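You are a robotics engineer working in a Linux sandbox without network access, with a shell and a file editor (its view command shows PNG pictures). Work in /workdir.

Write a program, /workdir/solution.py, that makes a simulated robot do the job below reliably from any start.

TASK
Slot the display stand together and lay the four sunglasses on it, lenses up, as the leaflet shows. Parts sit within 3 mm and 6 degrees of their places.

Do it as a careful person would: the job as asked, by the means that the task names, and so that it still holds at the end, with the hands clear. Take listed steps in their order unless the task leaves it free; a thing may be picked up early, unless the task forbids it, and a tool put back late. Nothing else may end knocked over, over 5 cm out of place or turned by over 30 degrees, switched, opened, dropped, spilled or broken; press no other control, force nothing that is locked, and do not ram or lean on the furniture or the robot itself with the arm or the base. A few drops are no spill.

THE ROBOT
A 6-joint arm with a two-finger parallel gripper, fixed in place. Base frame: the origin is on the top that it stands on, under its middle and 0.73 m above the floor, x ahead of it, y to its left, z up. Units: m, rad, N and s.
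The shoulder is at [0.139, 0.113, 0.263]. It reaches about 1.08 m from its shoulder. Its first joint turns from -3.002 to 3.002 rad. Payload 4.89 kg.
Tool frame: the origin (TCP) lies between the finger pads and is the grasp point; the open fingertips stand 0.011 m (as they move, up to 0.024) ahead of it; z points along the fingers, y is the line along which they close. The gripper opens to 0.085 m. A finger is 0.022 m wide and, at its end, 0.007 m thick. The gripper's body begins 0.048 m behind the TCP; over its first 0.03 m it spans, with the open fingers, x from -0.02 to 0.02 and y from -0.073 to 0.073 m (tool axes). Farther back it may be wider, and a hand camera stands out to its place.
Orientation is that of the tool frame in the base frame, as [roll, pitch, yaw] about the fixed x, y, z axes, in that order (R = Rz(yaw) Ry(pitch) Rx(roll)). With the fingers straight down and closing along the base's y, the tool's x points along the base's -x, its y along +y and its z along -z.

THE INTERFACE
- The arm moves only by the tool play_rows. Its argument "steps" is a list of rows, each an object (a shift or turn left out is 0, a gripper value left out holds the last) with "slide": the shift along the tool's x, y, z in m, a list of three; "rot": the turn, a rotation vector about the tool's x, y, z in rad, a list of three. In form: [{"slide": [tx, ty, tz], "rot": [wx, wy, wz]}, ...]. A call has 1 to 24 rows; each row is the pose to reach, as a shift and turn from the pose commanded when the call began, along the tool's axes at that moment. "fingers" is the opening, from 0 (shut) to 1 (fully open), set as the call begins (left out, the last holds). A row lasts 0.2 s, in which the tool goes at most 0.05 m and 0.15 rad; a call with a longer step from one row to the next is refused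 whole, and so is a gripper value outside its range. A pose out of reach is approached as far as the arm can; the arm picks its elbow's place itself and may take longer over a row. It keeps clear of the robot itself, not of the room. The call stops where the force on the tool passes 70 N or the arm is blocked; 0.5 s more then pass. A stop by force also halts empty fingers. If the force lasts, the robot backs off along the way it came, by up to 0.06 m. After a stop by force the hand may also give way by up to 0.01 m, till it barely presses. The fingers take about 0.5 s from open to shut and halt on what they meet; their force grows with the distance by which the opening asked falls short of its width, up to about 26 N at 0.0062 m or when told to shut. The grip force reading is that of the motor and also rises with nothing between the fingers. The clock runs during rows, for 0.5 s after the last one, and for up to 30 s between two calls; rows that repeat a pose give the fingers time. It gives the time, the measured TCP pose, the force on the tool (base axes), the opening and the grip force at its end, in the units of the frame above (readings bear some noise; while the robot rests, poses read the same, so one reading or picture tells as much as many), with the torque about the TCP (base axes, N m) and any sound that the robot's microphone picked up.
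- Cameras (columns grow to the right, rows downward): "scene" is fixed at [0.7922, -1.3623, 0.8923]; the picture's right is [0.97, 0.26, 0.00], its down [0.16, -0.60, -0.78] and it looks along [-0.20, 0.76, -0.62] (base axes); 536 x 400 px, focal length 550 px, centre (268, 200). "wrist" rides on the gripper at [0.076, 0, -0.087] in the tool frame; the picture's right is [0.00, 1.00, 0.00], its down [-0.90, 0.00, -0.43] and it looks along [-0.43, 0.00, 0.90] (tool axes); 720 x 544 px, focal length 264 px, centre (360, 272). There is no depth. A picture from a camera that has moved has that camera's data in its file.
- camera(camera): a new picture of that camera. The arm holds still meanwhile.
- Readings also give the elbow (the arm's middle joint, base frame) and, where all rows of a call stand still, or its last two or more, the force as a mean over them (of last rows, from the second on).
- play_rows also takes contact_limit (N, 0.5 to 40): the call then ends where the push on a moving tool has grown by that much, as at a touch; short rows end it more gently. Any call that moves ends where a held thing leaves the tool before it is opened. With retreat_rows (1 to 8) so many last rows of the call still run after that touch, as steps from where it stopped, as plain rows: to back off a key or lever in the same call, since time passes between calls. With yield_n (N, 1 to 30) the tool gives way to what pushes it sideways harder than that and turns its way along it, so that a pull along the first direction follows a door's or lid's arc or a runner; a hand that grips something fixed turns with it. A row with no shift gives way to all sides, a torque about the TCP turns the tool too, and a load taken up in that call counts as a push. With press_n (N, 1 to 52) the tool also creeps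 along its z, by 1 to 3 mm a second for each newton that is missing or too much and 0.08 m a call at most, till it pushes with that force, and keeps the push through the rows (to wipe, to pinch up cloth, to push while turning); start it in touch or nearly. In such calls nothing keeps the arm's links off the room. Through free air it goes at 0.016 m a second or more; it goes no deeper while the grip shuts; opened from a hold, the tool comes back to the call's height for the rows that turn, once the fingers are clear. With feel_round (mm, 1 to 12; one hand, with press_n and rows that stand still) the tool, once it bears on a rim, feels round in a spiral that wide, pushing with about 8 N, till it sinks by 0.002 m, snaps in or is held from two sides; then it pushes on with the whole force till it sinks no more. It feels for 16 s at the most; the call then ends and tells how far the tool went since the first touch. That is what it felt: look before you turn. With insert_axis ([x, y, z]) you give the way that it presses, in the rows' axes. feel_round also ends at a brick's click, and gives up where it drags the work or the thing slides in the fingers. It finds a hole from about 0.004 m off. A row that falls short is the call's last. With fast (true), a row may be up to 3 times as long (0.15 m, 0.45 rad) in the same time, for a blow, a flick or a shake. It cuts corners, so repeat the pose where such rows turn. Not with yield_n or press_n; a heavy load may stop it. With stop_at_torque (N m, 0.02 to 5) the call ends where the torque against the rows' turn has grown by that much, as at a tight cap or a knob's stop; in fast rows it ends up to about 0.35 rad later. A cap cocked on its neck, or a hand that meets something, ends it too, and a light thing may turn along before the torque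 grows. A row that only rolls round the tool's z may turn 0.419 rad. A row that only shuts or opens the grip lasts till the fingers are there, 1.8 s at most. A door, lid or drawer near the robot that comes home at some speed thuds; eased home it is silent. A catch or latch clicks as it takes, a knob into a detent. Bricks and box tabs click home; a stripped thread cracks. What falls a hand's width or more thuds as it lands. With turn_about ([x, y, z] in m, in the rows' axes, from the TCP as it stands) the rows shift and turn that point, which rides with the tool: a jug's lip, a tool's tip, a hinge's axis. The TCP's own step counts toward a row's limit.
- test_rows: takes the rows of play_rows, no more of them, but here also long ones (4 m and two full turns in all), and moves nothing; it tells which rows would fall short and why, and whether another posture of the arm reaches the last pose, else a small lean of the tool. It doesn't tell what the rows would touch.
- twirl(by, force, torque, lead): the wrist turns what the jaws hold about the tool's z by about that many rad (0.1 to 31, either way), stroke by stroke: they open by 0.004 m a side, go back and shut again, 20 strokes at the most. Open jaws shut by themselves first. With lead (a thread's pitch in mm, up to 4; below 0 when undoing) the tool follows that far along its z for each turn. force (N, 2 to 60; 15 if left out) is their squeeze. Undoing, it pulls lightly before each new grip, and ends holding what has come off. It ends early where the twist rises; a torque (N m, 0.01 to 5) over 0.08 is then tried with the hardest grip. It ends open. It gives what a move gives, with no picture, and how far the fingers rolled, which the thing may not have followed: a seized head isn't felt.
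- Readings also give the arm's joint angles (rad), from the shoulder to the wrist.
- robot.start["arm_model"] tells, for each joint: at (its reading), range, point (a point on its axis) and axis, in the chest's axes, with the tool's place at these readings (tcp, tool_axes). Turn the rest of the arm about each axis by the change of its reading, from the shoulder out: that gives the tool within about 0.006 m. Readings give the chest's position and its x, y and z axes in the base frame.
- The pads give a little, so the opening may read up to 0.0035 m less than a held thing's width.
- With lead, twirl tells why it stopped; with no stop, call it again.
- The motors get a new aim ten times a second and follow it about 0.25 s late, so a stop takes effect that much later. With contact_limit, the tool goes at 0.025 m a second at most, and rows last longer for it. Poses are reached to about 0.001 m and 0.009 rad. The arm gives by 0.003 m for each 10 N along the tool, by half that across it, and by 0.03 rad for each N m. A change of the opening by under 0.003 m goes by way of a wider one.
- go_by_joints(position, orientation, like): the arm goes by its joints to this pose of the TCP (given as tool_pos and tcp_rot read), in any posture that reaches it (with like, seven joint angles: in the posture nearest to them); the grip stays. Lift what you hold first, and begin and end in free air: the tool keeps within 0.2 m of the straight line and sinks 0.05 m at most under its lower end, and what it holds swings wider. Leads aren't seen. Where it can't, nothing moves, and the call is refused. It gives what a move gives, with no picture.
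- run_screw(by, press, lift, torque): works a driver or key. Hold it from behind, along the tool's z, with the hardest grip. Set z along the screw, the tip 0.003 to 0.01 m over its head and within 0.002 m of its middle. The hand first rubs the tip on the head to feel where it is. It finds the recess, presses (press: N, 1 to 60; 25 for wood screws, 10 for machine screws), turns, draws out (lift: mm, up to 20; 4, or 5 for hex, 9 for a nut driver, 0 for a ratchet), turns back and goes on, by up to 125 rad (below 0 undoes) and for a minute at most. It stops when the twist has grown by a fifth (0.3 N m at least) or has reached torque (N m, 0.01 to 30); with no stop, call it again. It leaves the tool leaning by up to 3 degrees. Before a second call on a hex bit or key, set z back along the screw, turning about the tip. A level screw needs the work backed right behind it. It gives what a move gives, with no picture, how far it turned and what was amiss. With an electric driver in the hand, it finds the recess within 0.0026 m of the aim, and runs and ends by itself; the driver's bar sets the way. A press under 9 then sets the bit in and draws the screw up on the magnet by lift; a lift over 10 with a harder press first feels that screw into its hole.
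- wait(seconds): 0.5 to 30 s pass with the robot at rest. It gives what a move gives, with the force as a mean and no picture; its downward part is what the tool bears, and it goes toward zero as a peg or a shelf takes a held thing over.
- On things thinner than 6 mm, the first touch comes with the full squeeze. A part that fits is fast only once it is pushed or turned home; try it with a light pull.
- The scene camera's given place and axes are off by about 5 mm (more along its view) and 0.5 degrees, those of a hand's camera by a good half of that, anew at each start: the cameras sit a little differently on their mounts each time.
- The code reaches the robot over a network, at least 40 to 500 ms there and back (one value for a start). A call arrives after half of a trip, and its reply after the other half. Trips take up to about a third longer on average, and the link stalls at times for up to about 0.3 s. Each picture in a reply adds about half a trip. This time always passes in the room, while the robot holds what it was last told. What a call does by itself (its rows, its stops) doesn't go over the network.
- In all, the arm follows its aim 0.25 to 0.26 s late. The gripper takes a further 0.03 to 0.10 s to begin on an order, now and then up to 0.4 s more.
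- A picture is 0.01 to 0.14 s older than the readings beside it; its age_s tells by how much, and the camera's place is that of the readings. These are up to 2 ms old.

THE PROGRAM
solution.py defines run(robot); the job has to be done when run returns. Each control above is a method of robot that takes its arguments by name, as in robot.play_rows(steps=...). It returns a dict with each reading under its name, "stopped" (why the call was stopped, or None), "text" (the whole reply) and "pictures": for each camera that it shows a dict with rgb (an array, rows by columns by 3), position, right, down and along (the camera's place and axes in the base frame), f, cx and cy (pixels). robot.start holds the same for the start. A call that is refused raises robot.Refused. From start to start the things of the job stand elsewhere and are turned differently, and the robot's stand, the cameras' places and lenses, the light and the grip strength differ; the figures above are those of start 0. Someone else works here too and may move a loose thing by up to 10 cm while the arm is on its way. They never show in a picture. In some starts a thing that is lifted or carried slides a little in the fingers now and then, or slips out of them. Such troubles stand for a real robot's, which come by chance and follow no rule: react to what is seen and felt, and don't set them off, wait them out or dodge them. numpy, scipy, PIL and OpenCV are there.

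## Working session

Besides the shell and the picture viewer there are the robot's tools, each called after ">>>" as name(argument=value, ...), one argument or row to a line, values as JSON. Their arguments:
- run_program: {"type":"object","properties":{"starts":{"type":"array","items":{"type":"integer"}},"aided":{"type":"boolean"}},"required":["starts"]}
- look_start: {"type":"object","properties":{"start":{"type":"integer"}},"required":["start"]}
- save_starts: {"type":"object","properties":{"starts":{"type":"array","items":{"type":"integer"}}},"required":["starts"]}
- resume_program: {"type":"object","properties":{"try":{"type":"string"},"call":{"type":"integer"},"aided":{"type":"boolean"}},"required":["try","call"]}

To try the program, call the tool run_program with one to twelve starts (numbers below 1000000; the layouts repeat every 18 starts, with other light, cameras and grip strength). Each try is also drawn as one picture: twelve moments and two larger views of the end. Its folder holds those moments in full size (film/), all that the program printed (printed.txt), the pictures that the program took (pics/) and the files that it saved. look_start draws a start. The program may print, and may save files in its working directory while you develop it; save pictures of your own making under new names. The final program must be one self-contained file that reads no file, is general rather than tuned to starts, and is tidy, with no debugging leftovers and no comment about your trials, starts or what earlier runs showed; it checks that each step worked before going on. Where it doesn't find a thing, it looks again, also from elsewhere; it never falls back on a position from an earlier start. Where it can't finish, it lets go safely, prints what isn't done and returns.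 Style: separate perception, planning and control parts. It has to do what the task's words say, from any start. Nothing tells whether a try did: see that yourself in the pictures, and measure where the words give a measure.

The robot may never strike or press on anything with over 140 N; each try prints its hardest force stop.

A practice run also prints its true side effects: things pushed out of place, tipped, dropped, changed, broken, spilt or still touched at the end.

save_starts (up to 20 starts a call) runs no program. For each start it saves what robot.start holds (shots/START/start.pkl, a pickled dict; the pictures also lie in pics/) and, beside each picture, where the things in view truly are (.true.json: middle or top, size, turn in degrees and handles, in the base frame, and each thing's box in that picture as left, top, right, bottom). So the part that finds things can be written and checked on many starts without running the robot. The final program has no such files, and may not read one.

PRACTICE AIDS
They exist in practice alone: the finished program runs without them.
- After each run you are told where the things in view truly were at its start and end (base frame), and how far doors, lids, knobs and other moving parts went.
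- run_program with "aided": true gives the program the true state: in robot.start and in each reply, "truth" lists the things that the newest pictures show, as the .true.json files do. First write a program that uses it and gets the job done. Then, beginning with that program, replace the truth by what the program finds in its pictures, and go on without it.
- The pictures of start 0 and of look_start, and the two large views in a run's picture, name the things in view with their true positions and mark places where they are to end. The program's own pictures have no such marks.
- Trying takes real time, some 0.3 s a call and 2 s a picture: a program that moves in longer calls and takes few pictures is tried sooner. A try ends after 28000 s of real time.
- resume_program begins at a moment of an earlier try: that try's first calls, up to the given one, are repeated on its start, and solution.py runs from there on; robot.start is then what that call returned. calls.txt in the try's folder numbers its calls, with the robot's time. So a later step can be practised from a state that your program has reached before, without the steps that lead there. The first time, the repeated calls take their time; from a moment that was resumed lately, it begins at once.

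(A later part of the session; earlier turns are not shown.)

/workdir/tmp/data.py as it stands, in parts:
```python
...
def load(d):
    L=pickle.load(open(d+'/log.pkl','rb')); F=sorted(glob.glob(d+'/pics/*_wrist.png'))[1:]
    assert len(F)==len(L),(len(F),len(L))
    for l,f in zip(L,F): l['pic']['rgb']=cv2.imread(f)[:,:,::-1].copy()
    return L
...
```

View /workdir/start0/pics/000_scene.png

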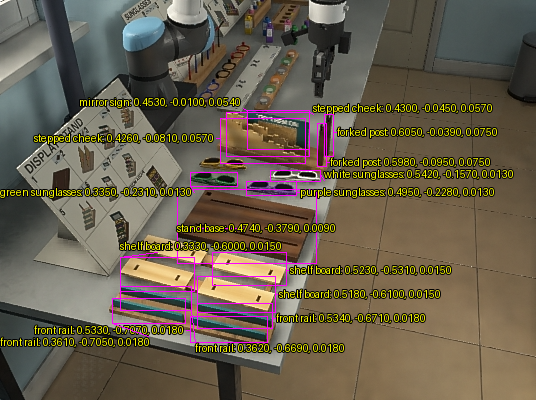

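```bash
cd /workdir; ls runs; ls runs/008_start0 | head; sed -n 1,80p runs/008_start0/printed.txt | cut -c1-260
```

```text
002_start1
003_start0
004_start0
005_start0
006_start0
007_start0
008_start0
009_start0
010_start0
011_start18
011_start19
011_start20
011_start21
011_start22
011_start23
011_start24
011_start25
011_start26
012_start19
013_start27
013_start28
013_start29
013_start30
013_start31
013_start32
013_start33
013_start34
013_start35
calls.txt
film
film.png
log.pkl
pics
printed.txt
solution.py
exact [ 1.09 -0.28  0.1 ] [ 0.84  1.91 -1.09]
grip 0 0.0058 25.1 [-0.5, -0.1, 0.7] [-0.04, -0.21, -0.03]
exact [-0.22 -0.71 -0.2 ] [-0.59  0.02  1.21]
touch 88.0 [ 457.2 -428.6  100.9] err [ 0.28 -0.11  0.  ] [ 1.59 -0.06  1.21] [0.1, 0.5, 0.5] [0.02, -0.02, 0.04] 0.0058 stopped in row 4: the force on the tool  []
push [ 458.  -428.8   99.9] err [ 1.08 -0.31  3.  ] [3.84 6.87 0.19] [0.6, 1.2, 4.3] [0.11, 0.27, 0.03] 0.0058  []
grip 0.022 0.022 0.1 [-0.3, -1.1, 0.3] [0.0, -0.01, 0.0]
exact [-0.65  1.21  0.6 ] [ 0.21 -3.05  0.91]
grip 0 0.0059 24.9 [0.4, -0.8, 0.1] [-0.06, -0.01, 0.01]
exact [-0.5   0.05  1.3 ] [-3.66 -1.87 -0.8 ]
touch 88.0 [ 460.3 -328.5  102.2] err [-0.2   0.05  0.  ] [-3.74 -3.87 -0.8 ] [0.6, 0.2, 0.7] [-0.01, -0.08, 0.01] 0.0059 stopped in row 4: the force on the tool  []
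push [ 460.2 -328.6  101.9] err [-0.3  -0.05  3.7 ] [-0.52 -2.98 -0.79] [-2.1, 1.5, 8.1] [0.12, 0.01, 0.01] 0.0059  []
grip 0.022 0.0219 0.1 [0.5, 0.2, -0.5] [0.02, -0.02, -0.02]
exact [ 0.  -0.8 -0.1] [1.62 2.99 2.1 ]
grip 0 0.0061 24.8 [-0.1, 1.8, 1.1] [-0.01, -0.02, -0.03]
exact [-1.22 -0.14 -0.3 ] [4.02 0.45 1.  ]
touch 64.0 [ 604.6 -384.    70. ] err [-0.52 -0.24  0.  ] [ 0.02  0.59 -1.  ] [-0.8, 0.7, 0.3] [-0.02, -0.03, 0.01] 0.0061 stopped in row 7: the force on the tool  []
push [ 605.3 -383.7   68.9] err [0.18 0.06 2.9 ] [-7.02 -0.34 -0.99] [-0.8, 2.1, 5.3] [-0.21, 0.03, -0.01] 0.0061  []
grip 0.022 0.0219 0.0 [-0.7, -0.2, -0.1] [0.01, -0.02, 0.01]
exact [0.4 0.  0.5] [1.61 1.99 0.11]
grip 0 0.0058 24.6 [-0.8, 0.0, 0.6] [-0.03, 0.0, -0.01]
exact [ 0.54  0.21 -0.2 ] [2.05 1.52 3.01]
touch 86.0 [ 542.8 -381.5   93.6] err [0.64 0.01 0.  ] [2.05 1.52 1.01] [-0.3, -0.5, 0.8] [-0.03, -0.01, 0.02] 0.0058 stopped in row 7: the force on the tool  []
push [ 542.8 -381.6   93.5] err [ 0.64 -0.09  3.9 ] [ 1.98 -0.48  1.  ] [-1.1, -0.7, 8.9] [0.07, 0.01, -0.02] 0.0058  []
grip 0.022 0.022 0.0 [0.6, -0.4, 0.3] [-0.01, 0.03, -0.01]
exact [ 0.6 -0.3  0. ] [ 1.57 -2.02 -1.89]
grip 0 0.006 24.8 [-0.6, 0.3, 1.1] [-0.03, 0.0, 0.03]
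exact [0.8  0.15 0.3 ] [-1.94  1.66  3.  ]
touch 108.0 [ 480.1 -379.1  108.2] err [0.9  0.15 0.  ] [-1.94  1.66  1.  ] [1.1, 0.4, 1.6] [-0.01, 0.02, 0.03] 0.006 stopped in row 8: the force on the tool  []
push [ 479.9 -380.5  108.1] err [ 0.7  -1.25  3.9 ] [-2.05 -1.52  1.01] [1.0, 0.7, 9.4] [0.05, -0.05, -0.01] 0.006  []
grip 0.022 0.0222 0.0 [0.6, -0.2, 0.8] [0.0, -0.01, -0.01]
exact [ 0.2 -0.4 -0.9] [ 1.59 -0.01  0.11]
grip 0 0.0064 24.9 [0.7, 0.4, -0.2] [0.01, -0.04, -0.02]
exact [-0.14 -0.7   0.2 ] [-3.94  1.73  4.  ]
touch 130.0 [ 416.3 -378.5  129.1] err [ 0.06 -1.5   0.  ] [-3.94  1.73  4.  ] [0.7, 0.1, -0.3] [0.02, -0.02, 0.01] 0.0064 stopped in row 8: the force on the tool  []
push [ 416.2 -378.1  129.1] err [-0.04 -1.1   4.  ] [-4.02 -0.46  4.  ] [-0.4, -0.6, 10.1] [0.15, -0.02, -0.01] 0.0064  []
grip 0.022 0.0222 0.0 [-0.4, 0.0, -0.9] [0.0, -0.01, 0.01]
exact [0.73 0.28 0.64] [ 1.47 -2.09  0.91]
grip 0 0.0499 25.4 [0.4, 0.3, -0.2] [0.03, 0.01, 0.0]
exact [-0.11 -1.14  0.64] [ 1.94 -1.66  3.  ]
touch 62.2 [ 572.5 -475.7   62.3] err [-0.21 -0.04  0.  ] [ 1.94 -1.66  3.  ] [0.0, 0.2, -0.1] [-0.01, 0.02, 0.0] 0.0499 stopped in row 13: the force on the tool []
grip 0.06 0.0599 0.0 [-0.5, -0.6, 0.5] [-0.02, 0.01, 0.03]
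exact [0.17 1.05 0.35] [ 1.94 -1.66  3.  ]
slid [ 572.3 -469.4   63.1] err [-0.63  0.02 -1.05] [ 1.94 -1.66  3.  ] [0.2, 0.2, -0.2] [0.02, -0.01, 0.01] 0.0238 stopped in row 14: the force on the tool []
   v -75.755964915652
press 68.2 [ 575.9 -385.3   67.9] err [-0.14 -2.58  2.75] [-0.01 -0.41  3.  ] [-2.6, 2.2, 4.1] [0.0, 0.09, 0.03] 0.0244  []
exact [-0.37 -0.92  0.14] [ 0.41 -0.02  0.91]
grip 0 0.0501 25.6 [0.7, -0.3, 1.3] [0.0, -0.01, -0.04]
exact [ 0.65 -0.99  0.24] [ 3.94 -1.73  3.  ]
touch 84.2 [ 508.8 -474.4   84.2] err [-0.95 -0.99  0.  ] [ 3.94 -1.73  3.  ] [0.4, -0.3, 0.0] [-0.04, -0.04, 0.0] 0.0501 stopped in row 13: the force on the tool []
grip 0.06 0.0599 0.0 [-0.3, -0.7, 0.4] [-0.03, -0.02, -0.01]
exact [-0.17 -1.1  -0.65] [ 3.94 -1.73  3.  ]
slid [ 509.5 -466.3   86.8] err [-0.5   0.11  0.65] [ 3.94 -1.73  3.  ] [-0.2, 0.2, 0.5] [-0.02, 0.0, -0.01] 0.0241  []
   v -74.90571103721324
press 90.2 [ 513.6 -381.6   95.9] err [ 0.52 -1.13  0.  ] [-0.06 -1.59  2.  ] [0.0, 0.1, 1.3] [-0.02, -0.02, -0.01] 0.0241 stopped in row 8: the force on the tool  []
exact [-0.67 -1.22  0.54] [-1.59  0.09 -1.09]
grip 0 0.0502 26.0 [-0.6, -0.5, -0.6] [-0.03, -0.01, 0.01]
exact [-0.09 -1.35  1.44] [-3.86  3.74 -3.  ]
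touch 106.2 [ 448.3 -470.9  114.5] err [1.51 0.25 0.  ] [-3.86  3.74 -3.  ] [-0.4, -0.1, -0.3] [-0.04, -0.01, 0.03] 0.0502 stopped in row 11: the force on the tool []
grip 0.06 0.06 0.0 [1.3, -0.4, 0.2] [0.02, -0.02, -0.01]
exact [-0.41 -1.36  1.05] [-1.86  3.66 -3.  ]
slid [ 446.6 -465.8  108.4] err [-0.44 -1.64  0.25] [-3.94  1.74 -3.  ] [0.7, 0.5, -0.2] [-0.04, 0.0, 0.01] 0.0241  []
   v -76.65737044005245
press 112.2 [ 449.7 -379.7  117.3] err [-0.42 -1.49  0.  ] [-1.86  3.66 -3.  ] [-0.1, 0.1, 1.3] [0.01, -0.03, -0.01] 0.0241 stopped in row 7: the force on the tool  []
exact [-0.47 -0.32 -0.36] [-0.71 -1.96 -1.09]
grip 0 0.05 26.1 [0.3, 0.0, -0.1] [0.01, -0.04, -0.01]
exact [-0.33 -0.4   0.34] [ 2.94 -1.7   2.  ]
touch 128.2 [ 383.3 -469.2  126.4] err [-0.53 -0.3   0.  ] [ 4.94 -1.77  2.  ] [-0.2, -0.6, 1.4] [0.0, -0.06, 0.0] 0.05 stopped in row 13: the force on the tool []
grip 0.06 0.0596 0.1 [0.5, 0.1, 0.4] [0.0, 0.04, 0.0]
exact [-0.55 -0.51 -1.85] [-3.19 -5.49  3.01]
slid [ 384.  -463.   130.1] err [-0.08 -1.1  -0.05] [-3.19 -5.49  3.01] [0.0, 0.3, -0.3] [0.0, -0.04, 0.0] 0.0239  []
   v -76.09976586547108
press 134.2 [ 387.4 -376.7  139.3] err [ 0.24 -0.74  0.  ] [-2.12 -3.52  3.01] [0.3, -0.4, 2.1] [0.01, -0.03, 0.03] 0.0241 stopped in row 8: the force on the tool  []
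exact [ 1.2 -0.4  0. ] [-0.22  3.05  4.91]
exact [-0.2 -0.9 -0.2] [-0.22  3.05  4.91]
grip 0 0.0142 26.0 [-0.8, 0.4, 0.0] [0.04, 0.01, 0.02]
exact [ 0.29 -1.12 -0.1 ] [-0.63 -0.98  1.21]
touch 147.0 [ 339.2 -447.4  162.6] err [ 0.09 -1.12  0.  ] [-0.63 -0.98  1.21] [-0.5, -0.1, 0.7] [0.05, 0.01, -0.05] 0.0142 stopped in row 4: the force on the tool  []
push [ 339.2 -447.2  162.4] err [ 0.09 -0.92  3.8 ] [-1.66 -1.94 -0.79] [0.2, 1.4, 9.2] [0.09, 0.03, -0.06] 0.0142  []
grip 0.03 0.0301 0.1 [-0.5, -0.3, 0.0] [-0.01, 0.0, 0.02]
exact [-0.8 -0.4 -0.8] [-0.59  0.08 -4.09]
```

```bash
cd /workdir; python3 - <<'E'
import pickle,glob,json
s=pickle.load(open('shots/0/start.pkl','rb'))
print(s.keys()); print(s['text'][:1500])
print(json.dumps(s['arm_model'])[:1500])
E
cat shots/0/pics/000_scene.true.json | head -c 2500; ls runs/009_start0 runs/007_start0
```

```text
dict_keys(['stopped', 'text', 'clock', 'tool_pos', 'tcp_rot', 'force', 'ft_torque', 'gripper_width', 'grasp_force', 'joint angles', 'elbow', 'chest position', 'chest axes', 'pictures', 'arm_model'])
clock: 0.0
tool_pos: [0.609, -0.2195, 0.3249]
tcp_rot: [3.141, 0.0, -3.142]
force: [-0.5, 0.0, 0.0]
ft_torque: [0.02, 0.02, 0.0]
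gripper_width: 0.0851
grasp_force: 0.1
joint angles: [-0.609, 0.236, 0.0, 1.618, 1.854, 1.571, -0.607]
elbow: [0.1443, -0.0519, 0.6759]
chest position: [0.0001, 0.0001, 0.2629]
chest axes: [[1.0, -0.0002, 0.0], [0.0002, 1.0, 0.0], [0.0, 0.0, 1.0]]
{"at": [-0.60877, 0.23597, 0.0, 1.61722, 1.85319, 1.5708, -0.60825], "range": [[-2.96706, 2.96706], [-1.65806, 1.95477], [0.0, 0.0], [0.03491, 2.86234], [-1.15192, 4.76475], [-2.96706, 2.96706], [-3.05433, 3.05433]], "point": [[0.06, 0.0, 0.0], [0.1389, 0.1132, 0.0], [0.1389, 0.1132, 0.0], [0.1455, -0.0511, 0.4133], [0.4544, -0.2663, 0.304], [0.527, -0.1622, 0.304], [0.609, -0.2193, 0.204]], "axis": [[0.0, 0.0, 1.0], [0.5718, 0.8204, 0.0], [0.0, 0.0, 0.0], [0.5718, 0.8204, 0.0], [-0.5718, -0.8204, 0.0], [-0.8204, 0.5718, 0.0], [0.0, 0.0, -1.0]], "slides": [false, false, false, false, false, false, false], "tcp": [0.609, -0.2193, 0.062], "tool_axes": [[-1.0, 0.0005, 0.0], [0.0005, 1.0, 0.0], [0.0, 0.0, -1.0]]}
{"time_s": 0.0, "things": [{"name": "stand base", "centre": [0.474, -0.379, 0.009], "size": [0.18, 0.296, 0.018], "yaw": 88.0, "tilt": 0, "foot_top_z": [0.0, 0.018], "box": [177, 189, 316, 263]}, {"name": "stepped cheek", "centre": [0.426, -0.081, 0.057], "size": [0.006, 0.256, 0.106], "yaw": 83.0, "tilt": 0, "foot_top_z": [0.004, 0.11], "box": [220, 118, 305, 163]}, {"name": "forked post", "centre": [0.598, -0.095, 0.075], "size": [0.014, 0.014, 0.145], "yaw": 83.0, "tilt": 0, "foot_top_z": [0.002, 0.147], "box": [317, 123, 326, 166]}, {"name": "stepped cheek", "centre": [0.43, -0.045, 0.057], "size": [0.006, 0.256, 0.106], "yaw": 83.0, "tilt": 0, "foot_top_z": [0.004, 0.11], "box": [226, 112, 309, 156]}, {"name": "forked post", "centre": [0.605, -0.039, 0.075], "size": [0.014, 0.014, 0.145], "yaw": 83.0, "tilt": 0, "foot_top_z":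 [0.002, 0.147], "box": [324, 114, 333, 156]}, {"name": "mirror sign", "centre": [0.453, -0.01, 0.054], "size": [0.19, 0.004, 0.1], "yaw": 173.0, "tilt": 2, "foot_top_z": [0.004, 0.104], "box": [247, 110, 309, 149]}, {"name": "front rail", "centre": [0.533, -0.707, 0.018], "size": [0.156, 0.006, 0.028], "yaw": 180.0, "tilt": 0, "foot_top_z": [0.004, 0.032], "box": [190, 316, 267, 342]}, {"name": "shelf board", "centre": [0.518, -0.61, 0.015], "size": [0.156, 0.05, 0.006], "yaw": 177.0, "tilt": 0, "foot_top_z": [0.012, 0.018], "box": [197, 276, 275, 312]}, {"name": "white sunglasses", "centre": [0.542, -0.157, 0.013], "size": [0.137, 0.035, 0.016], "yaw": -176.0, "tilt": 5, "foot_top_z": [0.0, 0.026], "box": [270, 170, 320, 181]}, {"name": "front rail", "centre": [0.361, -0.705, 0.018], "size": [0.156, 0.006, 0.028], "yaw": 180.0, "tilt": 0, "foot_top_z": [0.004, 0.032], "box": [112, 298, 185, 323]}, {"name": "shelf board", "centre": [0.333, -0.6, 0.015], "size": [0.156, 0.05, 0.006], "yaw": 177.0, "tilt": 0, "foot_top_z": [0.012, 0.018], "box": [120, 257, 194, 291]}, {"name": "green sunglasses", "centre": [0.335, -0.231, 0.013], "size": [0.137, 0.035, 0.016], "yaw": 175.0, "tilt": 5, "foot_top_z": [0.0, 0.026], "box": [190, 172, 237, 186]}, {"name": "front rail", "centre": [0.534, -0.671, 0.018], "size": [0.156, 0.006, 0.028], "yaw": 180.0, "tilt": 0, "foot_top_z": [0.004, 0.032], "box": [197, 303, 272, 328]}, {"name": "shelf board", "centre": [0.523, -0.531, 0.015], "size": [0.156, 0.05, 0.006], "yaw": 177.0, "tilt": 0, "foot_top_z": [0.012, 0.018], "box": [212, 252, 286, 285]}, {"name": "purple sunglasses", "centre": [0.495, -0.runs/007_start0:
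calls.txt
film
film.png
pics
printed.txt
solution.py

runs/009_start0:
calls.txt
film
film.png
log.pkl
pics
printed.txt
solution.py
```

```bash
cd /workdir; sed -n 45,140p runs/008_start0/solution.py; sed -n 80,130p runs/008_start0/printed.txt | cut -c1-220; python3 - <<'E'
import pickle
L=pickle.load(open('runs/008_start0/log.pkl','rb'))
print([l['tag'] for l in L])
seen=set()
for l in L:
    if l['o'].get('stopped') and l['o']['stopped'][15:40] not in seen: seen.add(l['o']['stopped'][15:40]); print(l['o']['text'])
print(L[0]['o']['text'])
E
```

```text
        a.go(a.p-Z*0.004,R,step=0.002,contact_limit=n); a.say('push')
    a.go([0.45,-0.3,0.25],down())
    cy=-0.1265
    for j,v in enumerate((-0.05,0.05)):
        C=np.array([0.4259,-0.0802,0])+Rz(cy)@[0,0.036*j,0]
        g=C+Rz(cy)@[-0.026,0,0]; R=down(cy)
        a.go(g+Z*0.2,R,fingers=0.022/0.085); a.exact(g+Z*0.088,R); a.grip(0)
        a.go(g+Z*0.12,R,step=0.01); a.go(g+Z*0.22,R)
        t=base(0.0098-0.026,v,0); R=down(by)
        a.go(t+Z*0.22,R); a.exact(t+Z*0.107,R); seat(t,0.088,R)
        a.grip(0.022); a.go(t+Z*0.2,R)
    for k,g in enumerate(((0.5342,-0.6714),(0.5339,-0.7075),(0.3622,-0.6700),(0.3619,-0.7060))):
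        g=np.array([*g,0]); R=down(-0.0087)
        a.go(g+Z*0.2,R); a.exact(g+Z*0.044,R); a.grip(0); a.go(g+Z*0.07,step=0.01); a.go(g+Z*0.2,R)
        R=down(by-np.pi/2); t=base(0.0098+0.1205-0.063*k,0,0); z=0.044+0.020+0.022*k
        a.go(t+Z*0.2,R); a.exact(t+Z*(z+0.02),R); a.pic('rail over'); seat(t,z,R)
        a.grip(0.022); a.go(t+Z*0.2,R)
    a.pic('rails')
    for k,g in enumerate(((0.5232,-0.5313),(0.5186,-0.6111),(0.3375,-0.5204),(0.3329,-0.6002))):
        g=np.array([*g,0])+Rz(-0.0585)@[0.078+0.011-0.014,0,0]; R=down(-0.0585); zg=0.009+tip(0.05)
        a.go(g+Z*0.2,R,fingers=0.064/0.085); a.exact(g+Z*zg,R); a.grip(0); a.go(g+Z*0.05,step=0.01); a.go(g+Z*0.2,R)
        top=0.038+0.022*k; u=0.0098+0.0914-0.063*k
        R=down(by-np.pi/2); t=base(u,-0.075-0.018,0); z=zg-0.012+top+0.006
        a.go(t+Z*0.2,R); a.exact(t+Z*(z+0.035),R); a.pic('board over')
        a.go(t+Z*(z-0.003),R,step=0.003,contact_limit=2.5); a.say('touch %.1f'%(z*1000))
        a.grip(0.06); a.pic('board laid')
        t=base(u,-0.078-0.018-0.011-0.005,top+0.002+tip(0.024)); a.go(base(u,-0.114,a.p[2]),step=0.01); a.exact(t,fingers=0.024/0.085)
        a.go(base(u,-0.078-0.011+0.003,t[2]),step=0.002,contact_limit=3); a.say('slid'); print('   v',(Rz(-by)@(a.mp-B))[1]*1000+11)
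        a.go(base(u,-0.1,t[2]),step=0.01); a.go(base(u,-0.1,t[2]+0.04)); a.pic('board slid')
        t=base(u,0,0); a.go(t+Z*(top+0.05)); a.go(t+Z*(top+0.006+tip(0.024)-0.003),step=0.003,contact_limit=8); a.say('press %.1f'%((top+0.006+tip(0.024))*1000))
        a.go(t+Z*0.2)
    a.pic('boards'); a.save()
    for g,v in (((0.598,-0.095),-0.072),((0.605,-0.039),0.072)):
        g=np.array([*g,0]); R=down(cy); z=0.147
        a.go(a.p*[1,1,0]+Z*0.24); a.go(g+Z*0.24,R,fingers=0.03/0.085); a.exact(g+Z*0.19); a.pic('prepost'); a.exact(g+Z*z,R); a.grip(0); a.go(g+Z*0.18,step=0.01); a.go(g+Z*0.31,R)
        R=down(by); t=base(-0.1333,v,0)
        a.go(t+Z*0.31,R); a.exact(t+Z*(z+0.022),R); a.pic('post over'); seat(t,z,R); a.grip(0.03); a.go(t+Z*0.24)
    g=np.array([0.453,-0.010,0]); R=down(cy); z=0.106
    a.go(g+Z*0.24,R,fingers=0.024/0.085); a.exact(g+Z*0.16); a.pic('presign'); a.exact(g+Z*z,R); a.grip(0); a.go(g+Z*0.14,step=0.01); a.go(g+Z*0.29,R)
    R=down(by-np.pi/2); t=base(-0.1333,0,0); z=z-0.004+0.129
    a.go(t+Z*0.29,R); a.pic('sign','scene'); a.exact(t+Z*(z+0.025),R); a.pic('sign over'); seat(t,z-0.015,R); a.grip(0.024); a.go(t+Z*0.33); a.pic('sign placed'); a.save()
    a.go([0.45,-0.2,0.33],down()); a.go([0.45,-0.2,0.15]); o=a.pic('glasses')
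    T={t['name']:t for t in o['truth']['things']} if isinstance(o['truth'],dict) else {t['name']:t for t in o['truth']}
    print(T.keys())
    T.setdefault('yellow sunglasses',dict(centre=[0.335,-0.159,0],yaw=178))
    for k,c in enumerate(('white','green','purple','yellow')):
        th=T[c+' sunglasses']; yaw=np.radians(th['yaw']%360-180); g=np.array([*th['centre'][:2],0])+Rz(yaw)@[0,-0.0045,0]
        roll=-np.radians(20) if k>=2 else 0; R=down(yaw,0,roll); zc=0.020; off=-R[:,2]*(tip(0.02)-0.009)
        a.go(a.p*[1,1,0]+Z*0.2); a.go(g+Z*0.2,R,fingers=0.046/0.085); a.exact(g+Z*zc+off-R[:,2]*0.04,R); a.exact(g+Z*zc+off,R); a.pic('preglass'); a.grip(0); a.pic('gl0'); a.go(a.p+Z*0.03,step=0.01); a.go(a.p*[1,1,0]+Z*0.2); a.pic('gl1')
        top=0.044+0.022*k; u=0.0098+0.0914-0.063*k; R=down(by-np.pi/2,0,roll); off=-R[:,2]*(tip(0.02)-0.009)
        t=base(u-0.0045,0,top+zc)+off
        a.go(base(0.1,0,0.2),R); a.go(t*[1,1,0]+Z*0.2,R); a.exact(t+Z*0.02); a.pic('gl2'); a.go(t-Z*0.003,step=0.003,contact_limit=2); a.say('lay %.1f'%(t[2]*1000))
        a.grip(a.o['gripper_width']+0.008); a.go(a.p-R[:,2]*0.06,step=0.01); a.pic('gl3'); a.go(base(0.1,0,0.2)); a.save()
exact [-0.8 -0.4 -0.8] [-0.59  0.08 -4.09]
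exact [ 0.6 -0.3 -1.3] [-0.59  0.08 -4.09]
grip 0 0.0137 26.0 [0.2, -0.1, 0.5] [0.01, 0.01, -0.01]
exact [ 0.64 -1.82  0.  ] [ 3.67  1.86 -4.8 ]
touch 147.0 [ 344.9 -303.9  162.1] err [ 0.64 -1.52  0.  ] [ 3.67  1.86 -4.8 ] [-0.7, 0.1, 0.8] [-0.01, 0.01, 0.02] 0.0137 stopped in row 5: the force on the tool  []
push [ 344.9 -304.1  162. ] err [ 0.64 -1.72  3.9 ] [ 3.67  1.86 -4.8 ] [0.3, 1.6, 11.0] [0.13, 0.03, 0.0] 0.0137  []
grip 0.03 0.0304 0.0 [-0.1, 0.0, 0.3] [0.03, -0.01, 0.0]
exact [ 0.4 -0.2 -1.5] [-0.84 -1.91  2.91]
exact [ 0.6 -0.7  0.2] [-0.84 -1.91  2.91]
grip 0 0.004 22.5 [1.2, -1.0, 2.4] [0.0, 0.26, -0.04]
exact [-0.69  0.13 -1.8 ] [-0.06 -1.59  1.  ]
touch 216.0 [ 342.6 -375.4  224.2] err [ 0.91 -1.07  0.  ] [-2.05 -1.52  1.01] [-0.8, 0.1, -0.1] [-0.04, -0.01, -0.02] 0.004 stopped in row 13: the force on the tool []
push [ 342.2 -376.4  223.9] err [ 0.51 -2.07  3.7 ] [-2.05 -1.52  1.01] [0.1, 0.5, 7.7] [0.0, 0.02, -0.01] 0.004  []
grip 0.024 0.0237 0.1 [0.7, -0.8, -0.2] [-0.01, 0.0, 0.01]
dict_keys(['stand base', 'stepped cheek', 'forked post', 'mirror sign', 'front rail', 'shelf board', 'white sunglasses', 'green sunglasses', 'purple sunglasses'])
exact [ 0.79 -0.61 -0.24] [-3.44 -2.25 -0.22]
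exact [ 0.39 -0.31 -0.74] [-3.44 -2.25 -0.22]
grip 0 0.0198 25.0 [0.0, -0.5, 2.9] [0.03, 0.01, 0.0]
exact [-0.34 -0.34  0.86] [2.01 0.34 1.  ]
lay 79.3 [ 572.2 -383.4   79.4] err [ 0.66 -0.84  0.  ] [2.01 0.34 1.  ] [0.7, 0.6, 0.4] [-0.04, 0.0, 0.02] 0.0193 stopped in row 8: the force on the tool  []
grip 0.0273 0.0271 0.0 [2.5, 0.6, 0.2] [-0.01, -0.03, 0.02]
exact [ 1.99 -9.02  0.  ] [-90.85   1.62 -15.63]
exact [  5.29 -16.82   0.  ] [-175.89   -5.12  -19.2 ]
grip 0 0.0194 25.7 [-0.1, 0.9, 8.5] [-0.32, 0.01, 0.01]
exact [  2.92 -29.79  21.26] [-148.41   -6.    -16.03]
lay 101.3 [ 511.8 -414.   119.2] err [  3.22 -33.69  20.86] [-147.41   -6.05  -16.04] [-0.2, 0.4, -0.1] [0.04, -0.02, 0.02] 0.0189  ['stops so far: 2, the hardest at 123 N']
grip 0.0269 0.0272 0.0 [-0.1, 0.6, -0.7] [-0.01, -0.01, -0.03]
exact [  7.3  -38.52  -2.8 ] [-146.98   -7.92  -13.69]
exact [  6.97 -43.75   1.89] [-145.06  -10.    -13.82]
grip 0 0.0193 25.9 [-3.2, 3.8, 10.4] [-0.11, -0.06, 0.11]
exact [  3.24 -24.26  20.39] [-150.4    -5.87  -15.03]
lay 122.4 [ 453.6 -407.   139.7] err [  2.74 -28.76  20.29] [-148.4    -5.96  -15.04] [0.1, 0.4, -0.3] [-0.01, -0.03, -0.01] 0.0189  ['stops so far: 2, the hardest at 123 N']
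grip 0.0269 0.027 0.2 [0.9, 0.2, 0.5] [-0.01, 0.02, 0.0]
exact [  7.1  -36.12 -14.8 ] [-150.9    -5.53  -16.56]
exact [  7.97 -42.15  -0.31] [-119.58  -20.58  -22.2 ]
grip 0 0.0271 25.2 [-1.8, -2.6, 32.3] [-0.77, -0.22, -0.27]
exact [  2.5  -21.42  18.69] [-148.41   -5.81  -17.04]
lay 144.4 [ 390.5 -400.8  161. ] err [  2.6  -24.82  19.59] [-148.41   -5.81  -17.04] [-0.7, 0.3, -0.9] [0.01, -0.01, 0.0] 0.0271  ['stops so far: 2, the hardest at 123 N']
grip 0.0351 0.035 0.1 [-0.2, -0.1, 0.0] [-0.03, 0.02, 0.01]
['rail over', 'rail over', 'rail over', 'rail over', 'rails', 'board over', 'board laid', 'board slid', 'board over', 'board laid', 'board slid', 'board over', 'board laid', 'board slid', 'board over', 'board laid', 'board slid', 'boards', 'prepost', 'post over', 'prepost', 'post over', 'presign', 'sign', 'sign over', 'sign placed', 'glasses', 'preglass', 'gl0', 'gl1', 'gl2', 'gl3', 'preglass', 'gl0', 'gl1', 'gl2', 'gl3', 'preglass', 'gl0', 'gl1', 'gl2', 'gl3', 'preglass', 'gl0', 'gl1', 'gl2', 'gl3']
clock: 386.3
tool_pos: [0.3399, -0.2523, 0.1955]
tcp_rot: [-2.967, 0.022, 3.037]
force: [1.0, 4.9, 5.1]
ft_torque: [-0.35, 0.02, 0.0]
gripper_width: 0.0502
grasp_force: 0.0
joint angles: [-1.038, -0.155, 0.0, 2.466, 2.466, 1.656, -0.939]
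elbow: [0.0338, 0.0581, 0.6845]
joints allow a turn about the tool's z of: [4.014, -2.094]
chest position: [0.0001, 0.0, 0.2629]
chest axes: [[1.0, -0.0001, 0.0001], [0.0001, 1.0, -0.0002], [-0.0001, 0.0002, 1.0]]
stops so far: 2, the hardest at 123 N
stopped in row 2: the force on the tool passed its limit at 97 N (the readings are from after the stop); the commanded pose is now the measured one
clock: 56.3
tool_pos: [0.6039, -0.3839, 0.0837]
tcp_rot: [-3.141, -0.004, 1.536]
force: [0.6, -0.5, -0.8]
ft_torque: [-0.01, 0.05, 0.03]
gripper_width: 0.0061
grasp_force: 25.0
joint angles: [-0.819, 0.677, 0.0, 1.646, 2.321, 1.569, 0.787]
elbow: [0.2461, -0.1899, 0.5946]
joints allow a turn about the tool's z of: [2.269, -3.84]
chest position: [0.0001, 0.0001, 0.2629]
chest axes: [[1.0, 0.0, 0.0], [0.0, 1.0, 0.0], [0.0, 0.0, 1.0]]
```

View /workdir/runs/008_start0/film.png

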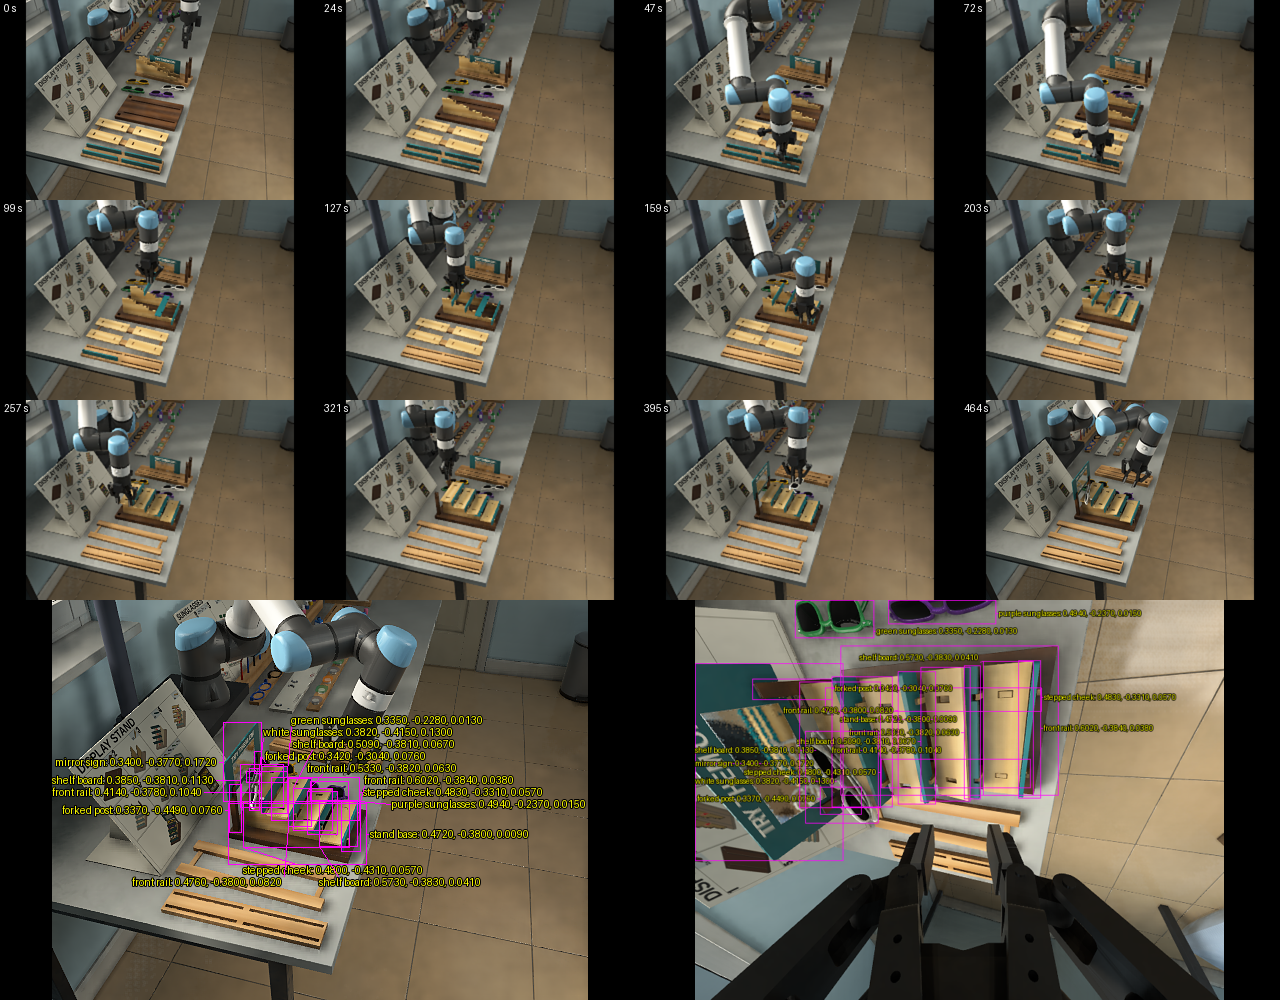

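```bash
cd /workdir; python3 - <<'E'
import pickle,json,numpy as np
for i in range(18):
    s=pickle.load(open(f'shots/{i}/start.pkl','rb'))
    T=json.load(open(f'shots/{i}/pics/000_scene.true.json'))['things']
    def g(n): return [np.round(np.array(t['centre'][:2])*1000).astype(int).tolist() for t in T if n in t['name']]
    print(i,np.round(np.array(s['tool_pos'])*1000).astype(int),'base',g('base'),'sign',g('sign'),'post',g('post')[:1],'rail',sorted(g('rail'))[:1],sorted(set(t['name'] for t in T)-{'stand base','stepped cheek','forked post','mirror sign','front rail','shelf board','white sunglasses','green sunglasses','purple sunglasses','yellow sunglasses'}))
E
ls runs/013_start27/pics | head -8; head -5 runs/013_start27/calls.txt | cut -c1-300
```

```text
0 [ 609 -220  325] base [[474, -379]] sign [[453, -10]] post [[598, -95]] rail [[361, -705]] []
1 [ 110 -505  318] base [[455, -432]] sign [[339, -49]] post [[473, -149]] rail [[349, -758]] []
2 [ 271 -359  241] base [[435, -340]] sign [[441, 59]] post [[595, -10]] rail [[363, -668]] []
3 [ 155 -524  345] base [[387, -429]] sign [[354, -34]] post [[495, -126]] rail [[295, -761]] []
4 [577 -10 306] base [[375, -380]] sign [[355, 14]] post [[503, -66]] rail [[297, -682]] []
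5 [ 441 -381  278] base [[462, -434]] sign [[396, -58]] post [[551, -122]] rail [[369, -732]] []
6 [ -37 -582  349] base [[299, -426]] sign [[305, -61]] post [[469, -98]] rail [[248, -758]] []
7 [ 337 -474  318] base [[450, -432]] sign [[365, -59]] post [[525, -112]] rail [[337, -728]] []
8 [ 278 -407  291] base [[440, -440]] sign [[439, -84]] post [[594, -149]] rail [[338, -757]] []
9 [ 550 -110  295] base [[409, -434]] sign [[344, -43]] post [[499, -110]] rail [[298, -758]] []
10 [ 137 -543  244] base [[363, -394]] sign [[399, 6]] post [[547, -74]] rail [[310, -707]] []
11 [511  -3 295] base [[347, -384]] sign [[350, 1]] post [[501, -74]] rail [[220, -678]] []
12 [ 314 -347  332] base [[398, -443]] sign [[376, -48]] post [[535, -104]] rail [[321, -764]] []
13 [ 235 -378  345] base [[414, -426]] sign [[318, -75]] post [[476, -134]] rail [[338, -728]] []
14 [ 588 -154  265] base [[399, -421]] sign [[364, -53]] post [[520, -116]] rail [[360, -758]] []
15 [ 305 -379  335] base [[426, -436]] sign [[312, -43]] post [[475, -86]] rail [[312, -725]] []
16 [ 428 -444  264] base [[434, -446]] sign [[334, -59]] post [[489, -124]] rail [[329, -760]] []
17 [ 250 -528  342] base [[469, -431]] sign [[354, -57]] post [[514, -109]] rail [[373, -765]] []
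000_scene.json
000_scene.png
000_wrist.json
000_wrist.png
003_wrist.json
003_wrist.png
006_wrist.json
006_wrist.png
1 0.8 s play_rows
2 3.6 s play_rows
3 3.7 s camera
4 5.6 s play_rows
5 5.8 s camera
```

```bash
cd /workdir; ls tmp/src; cat runs/013_start27/pics/003_wrist.json; echo; cat runs/012_start19/printed.txt | cut -c1-400 | head -20; cat runs/011_start19/printed.txt | cut -c1-400 | head
```

```text
a_geometry.py
b_perception.py
{"position": [0.3287, -0.3981, 0.4701], "right": [-0.0011, 1.0, 0.0014], "down": [0.9027, 0.0003, 0.4304], "along": [0.4304, 0.0018, -0.9027], "f": 264.4, "cx": 360.0, "cy": 272.0, "age_s": 0.106}
clock: 0.0
tool_pos: [0.0401, -0.4428, 0.2565]
tcp_rot: [3.141, 0.0, -3.142]
force: [-0.6, -0.3, -0.1]
ft_torque: [-0.02, 0.02, 0.01]
gripper_width: 0.0851
grasp_force: 0.0
joint angles: [-1.922, -0.049, 0.0, 2.124, 2.073, 1.571, -1.922]
elbow: [0.075, 0.0189, 0.6856]
chest position: [0.0, -0.0001, 0.2631]
chest axes: [[1.0, -0.0002, 0.0], [0.0002, 1.0, 0.0], [0.0, 0.0, 1.0]]
clock: 1.0
tool_pos: [0.0394, -0.4411, 0.3037]
tcp_rot: [-3.14, 0.0, -3.142]
force: [0.4, -0.1, -0.9]
ft_torque: [0.04, 0.01, 0.03]
gripper_width: 0.0851
grasp_force: 0.1
joint angles: [-1.925, -0.108, 0.0, 2.044, 1.937, 1.571, -1.925]
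elbow: [0.0816, 0.0416, 0.6875]
```

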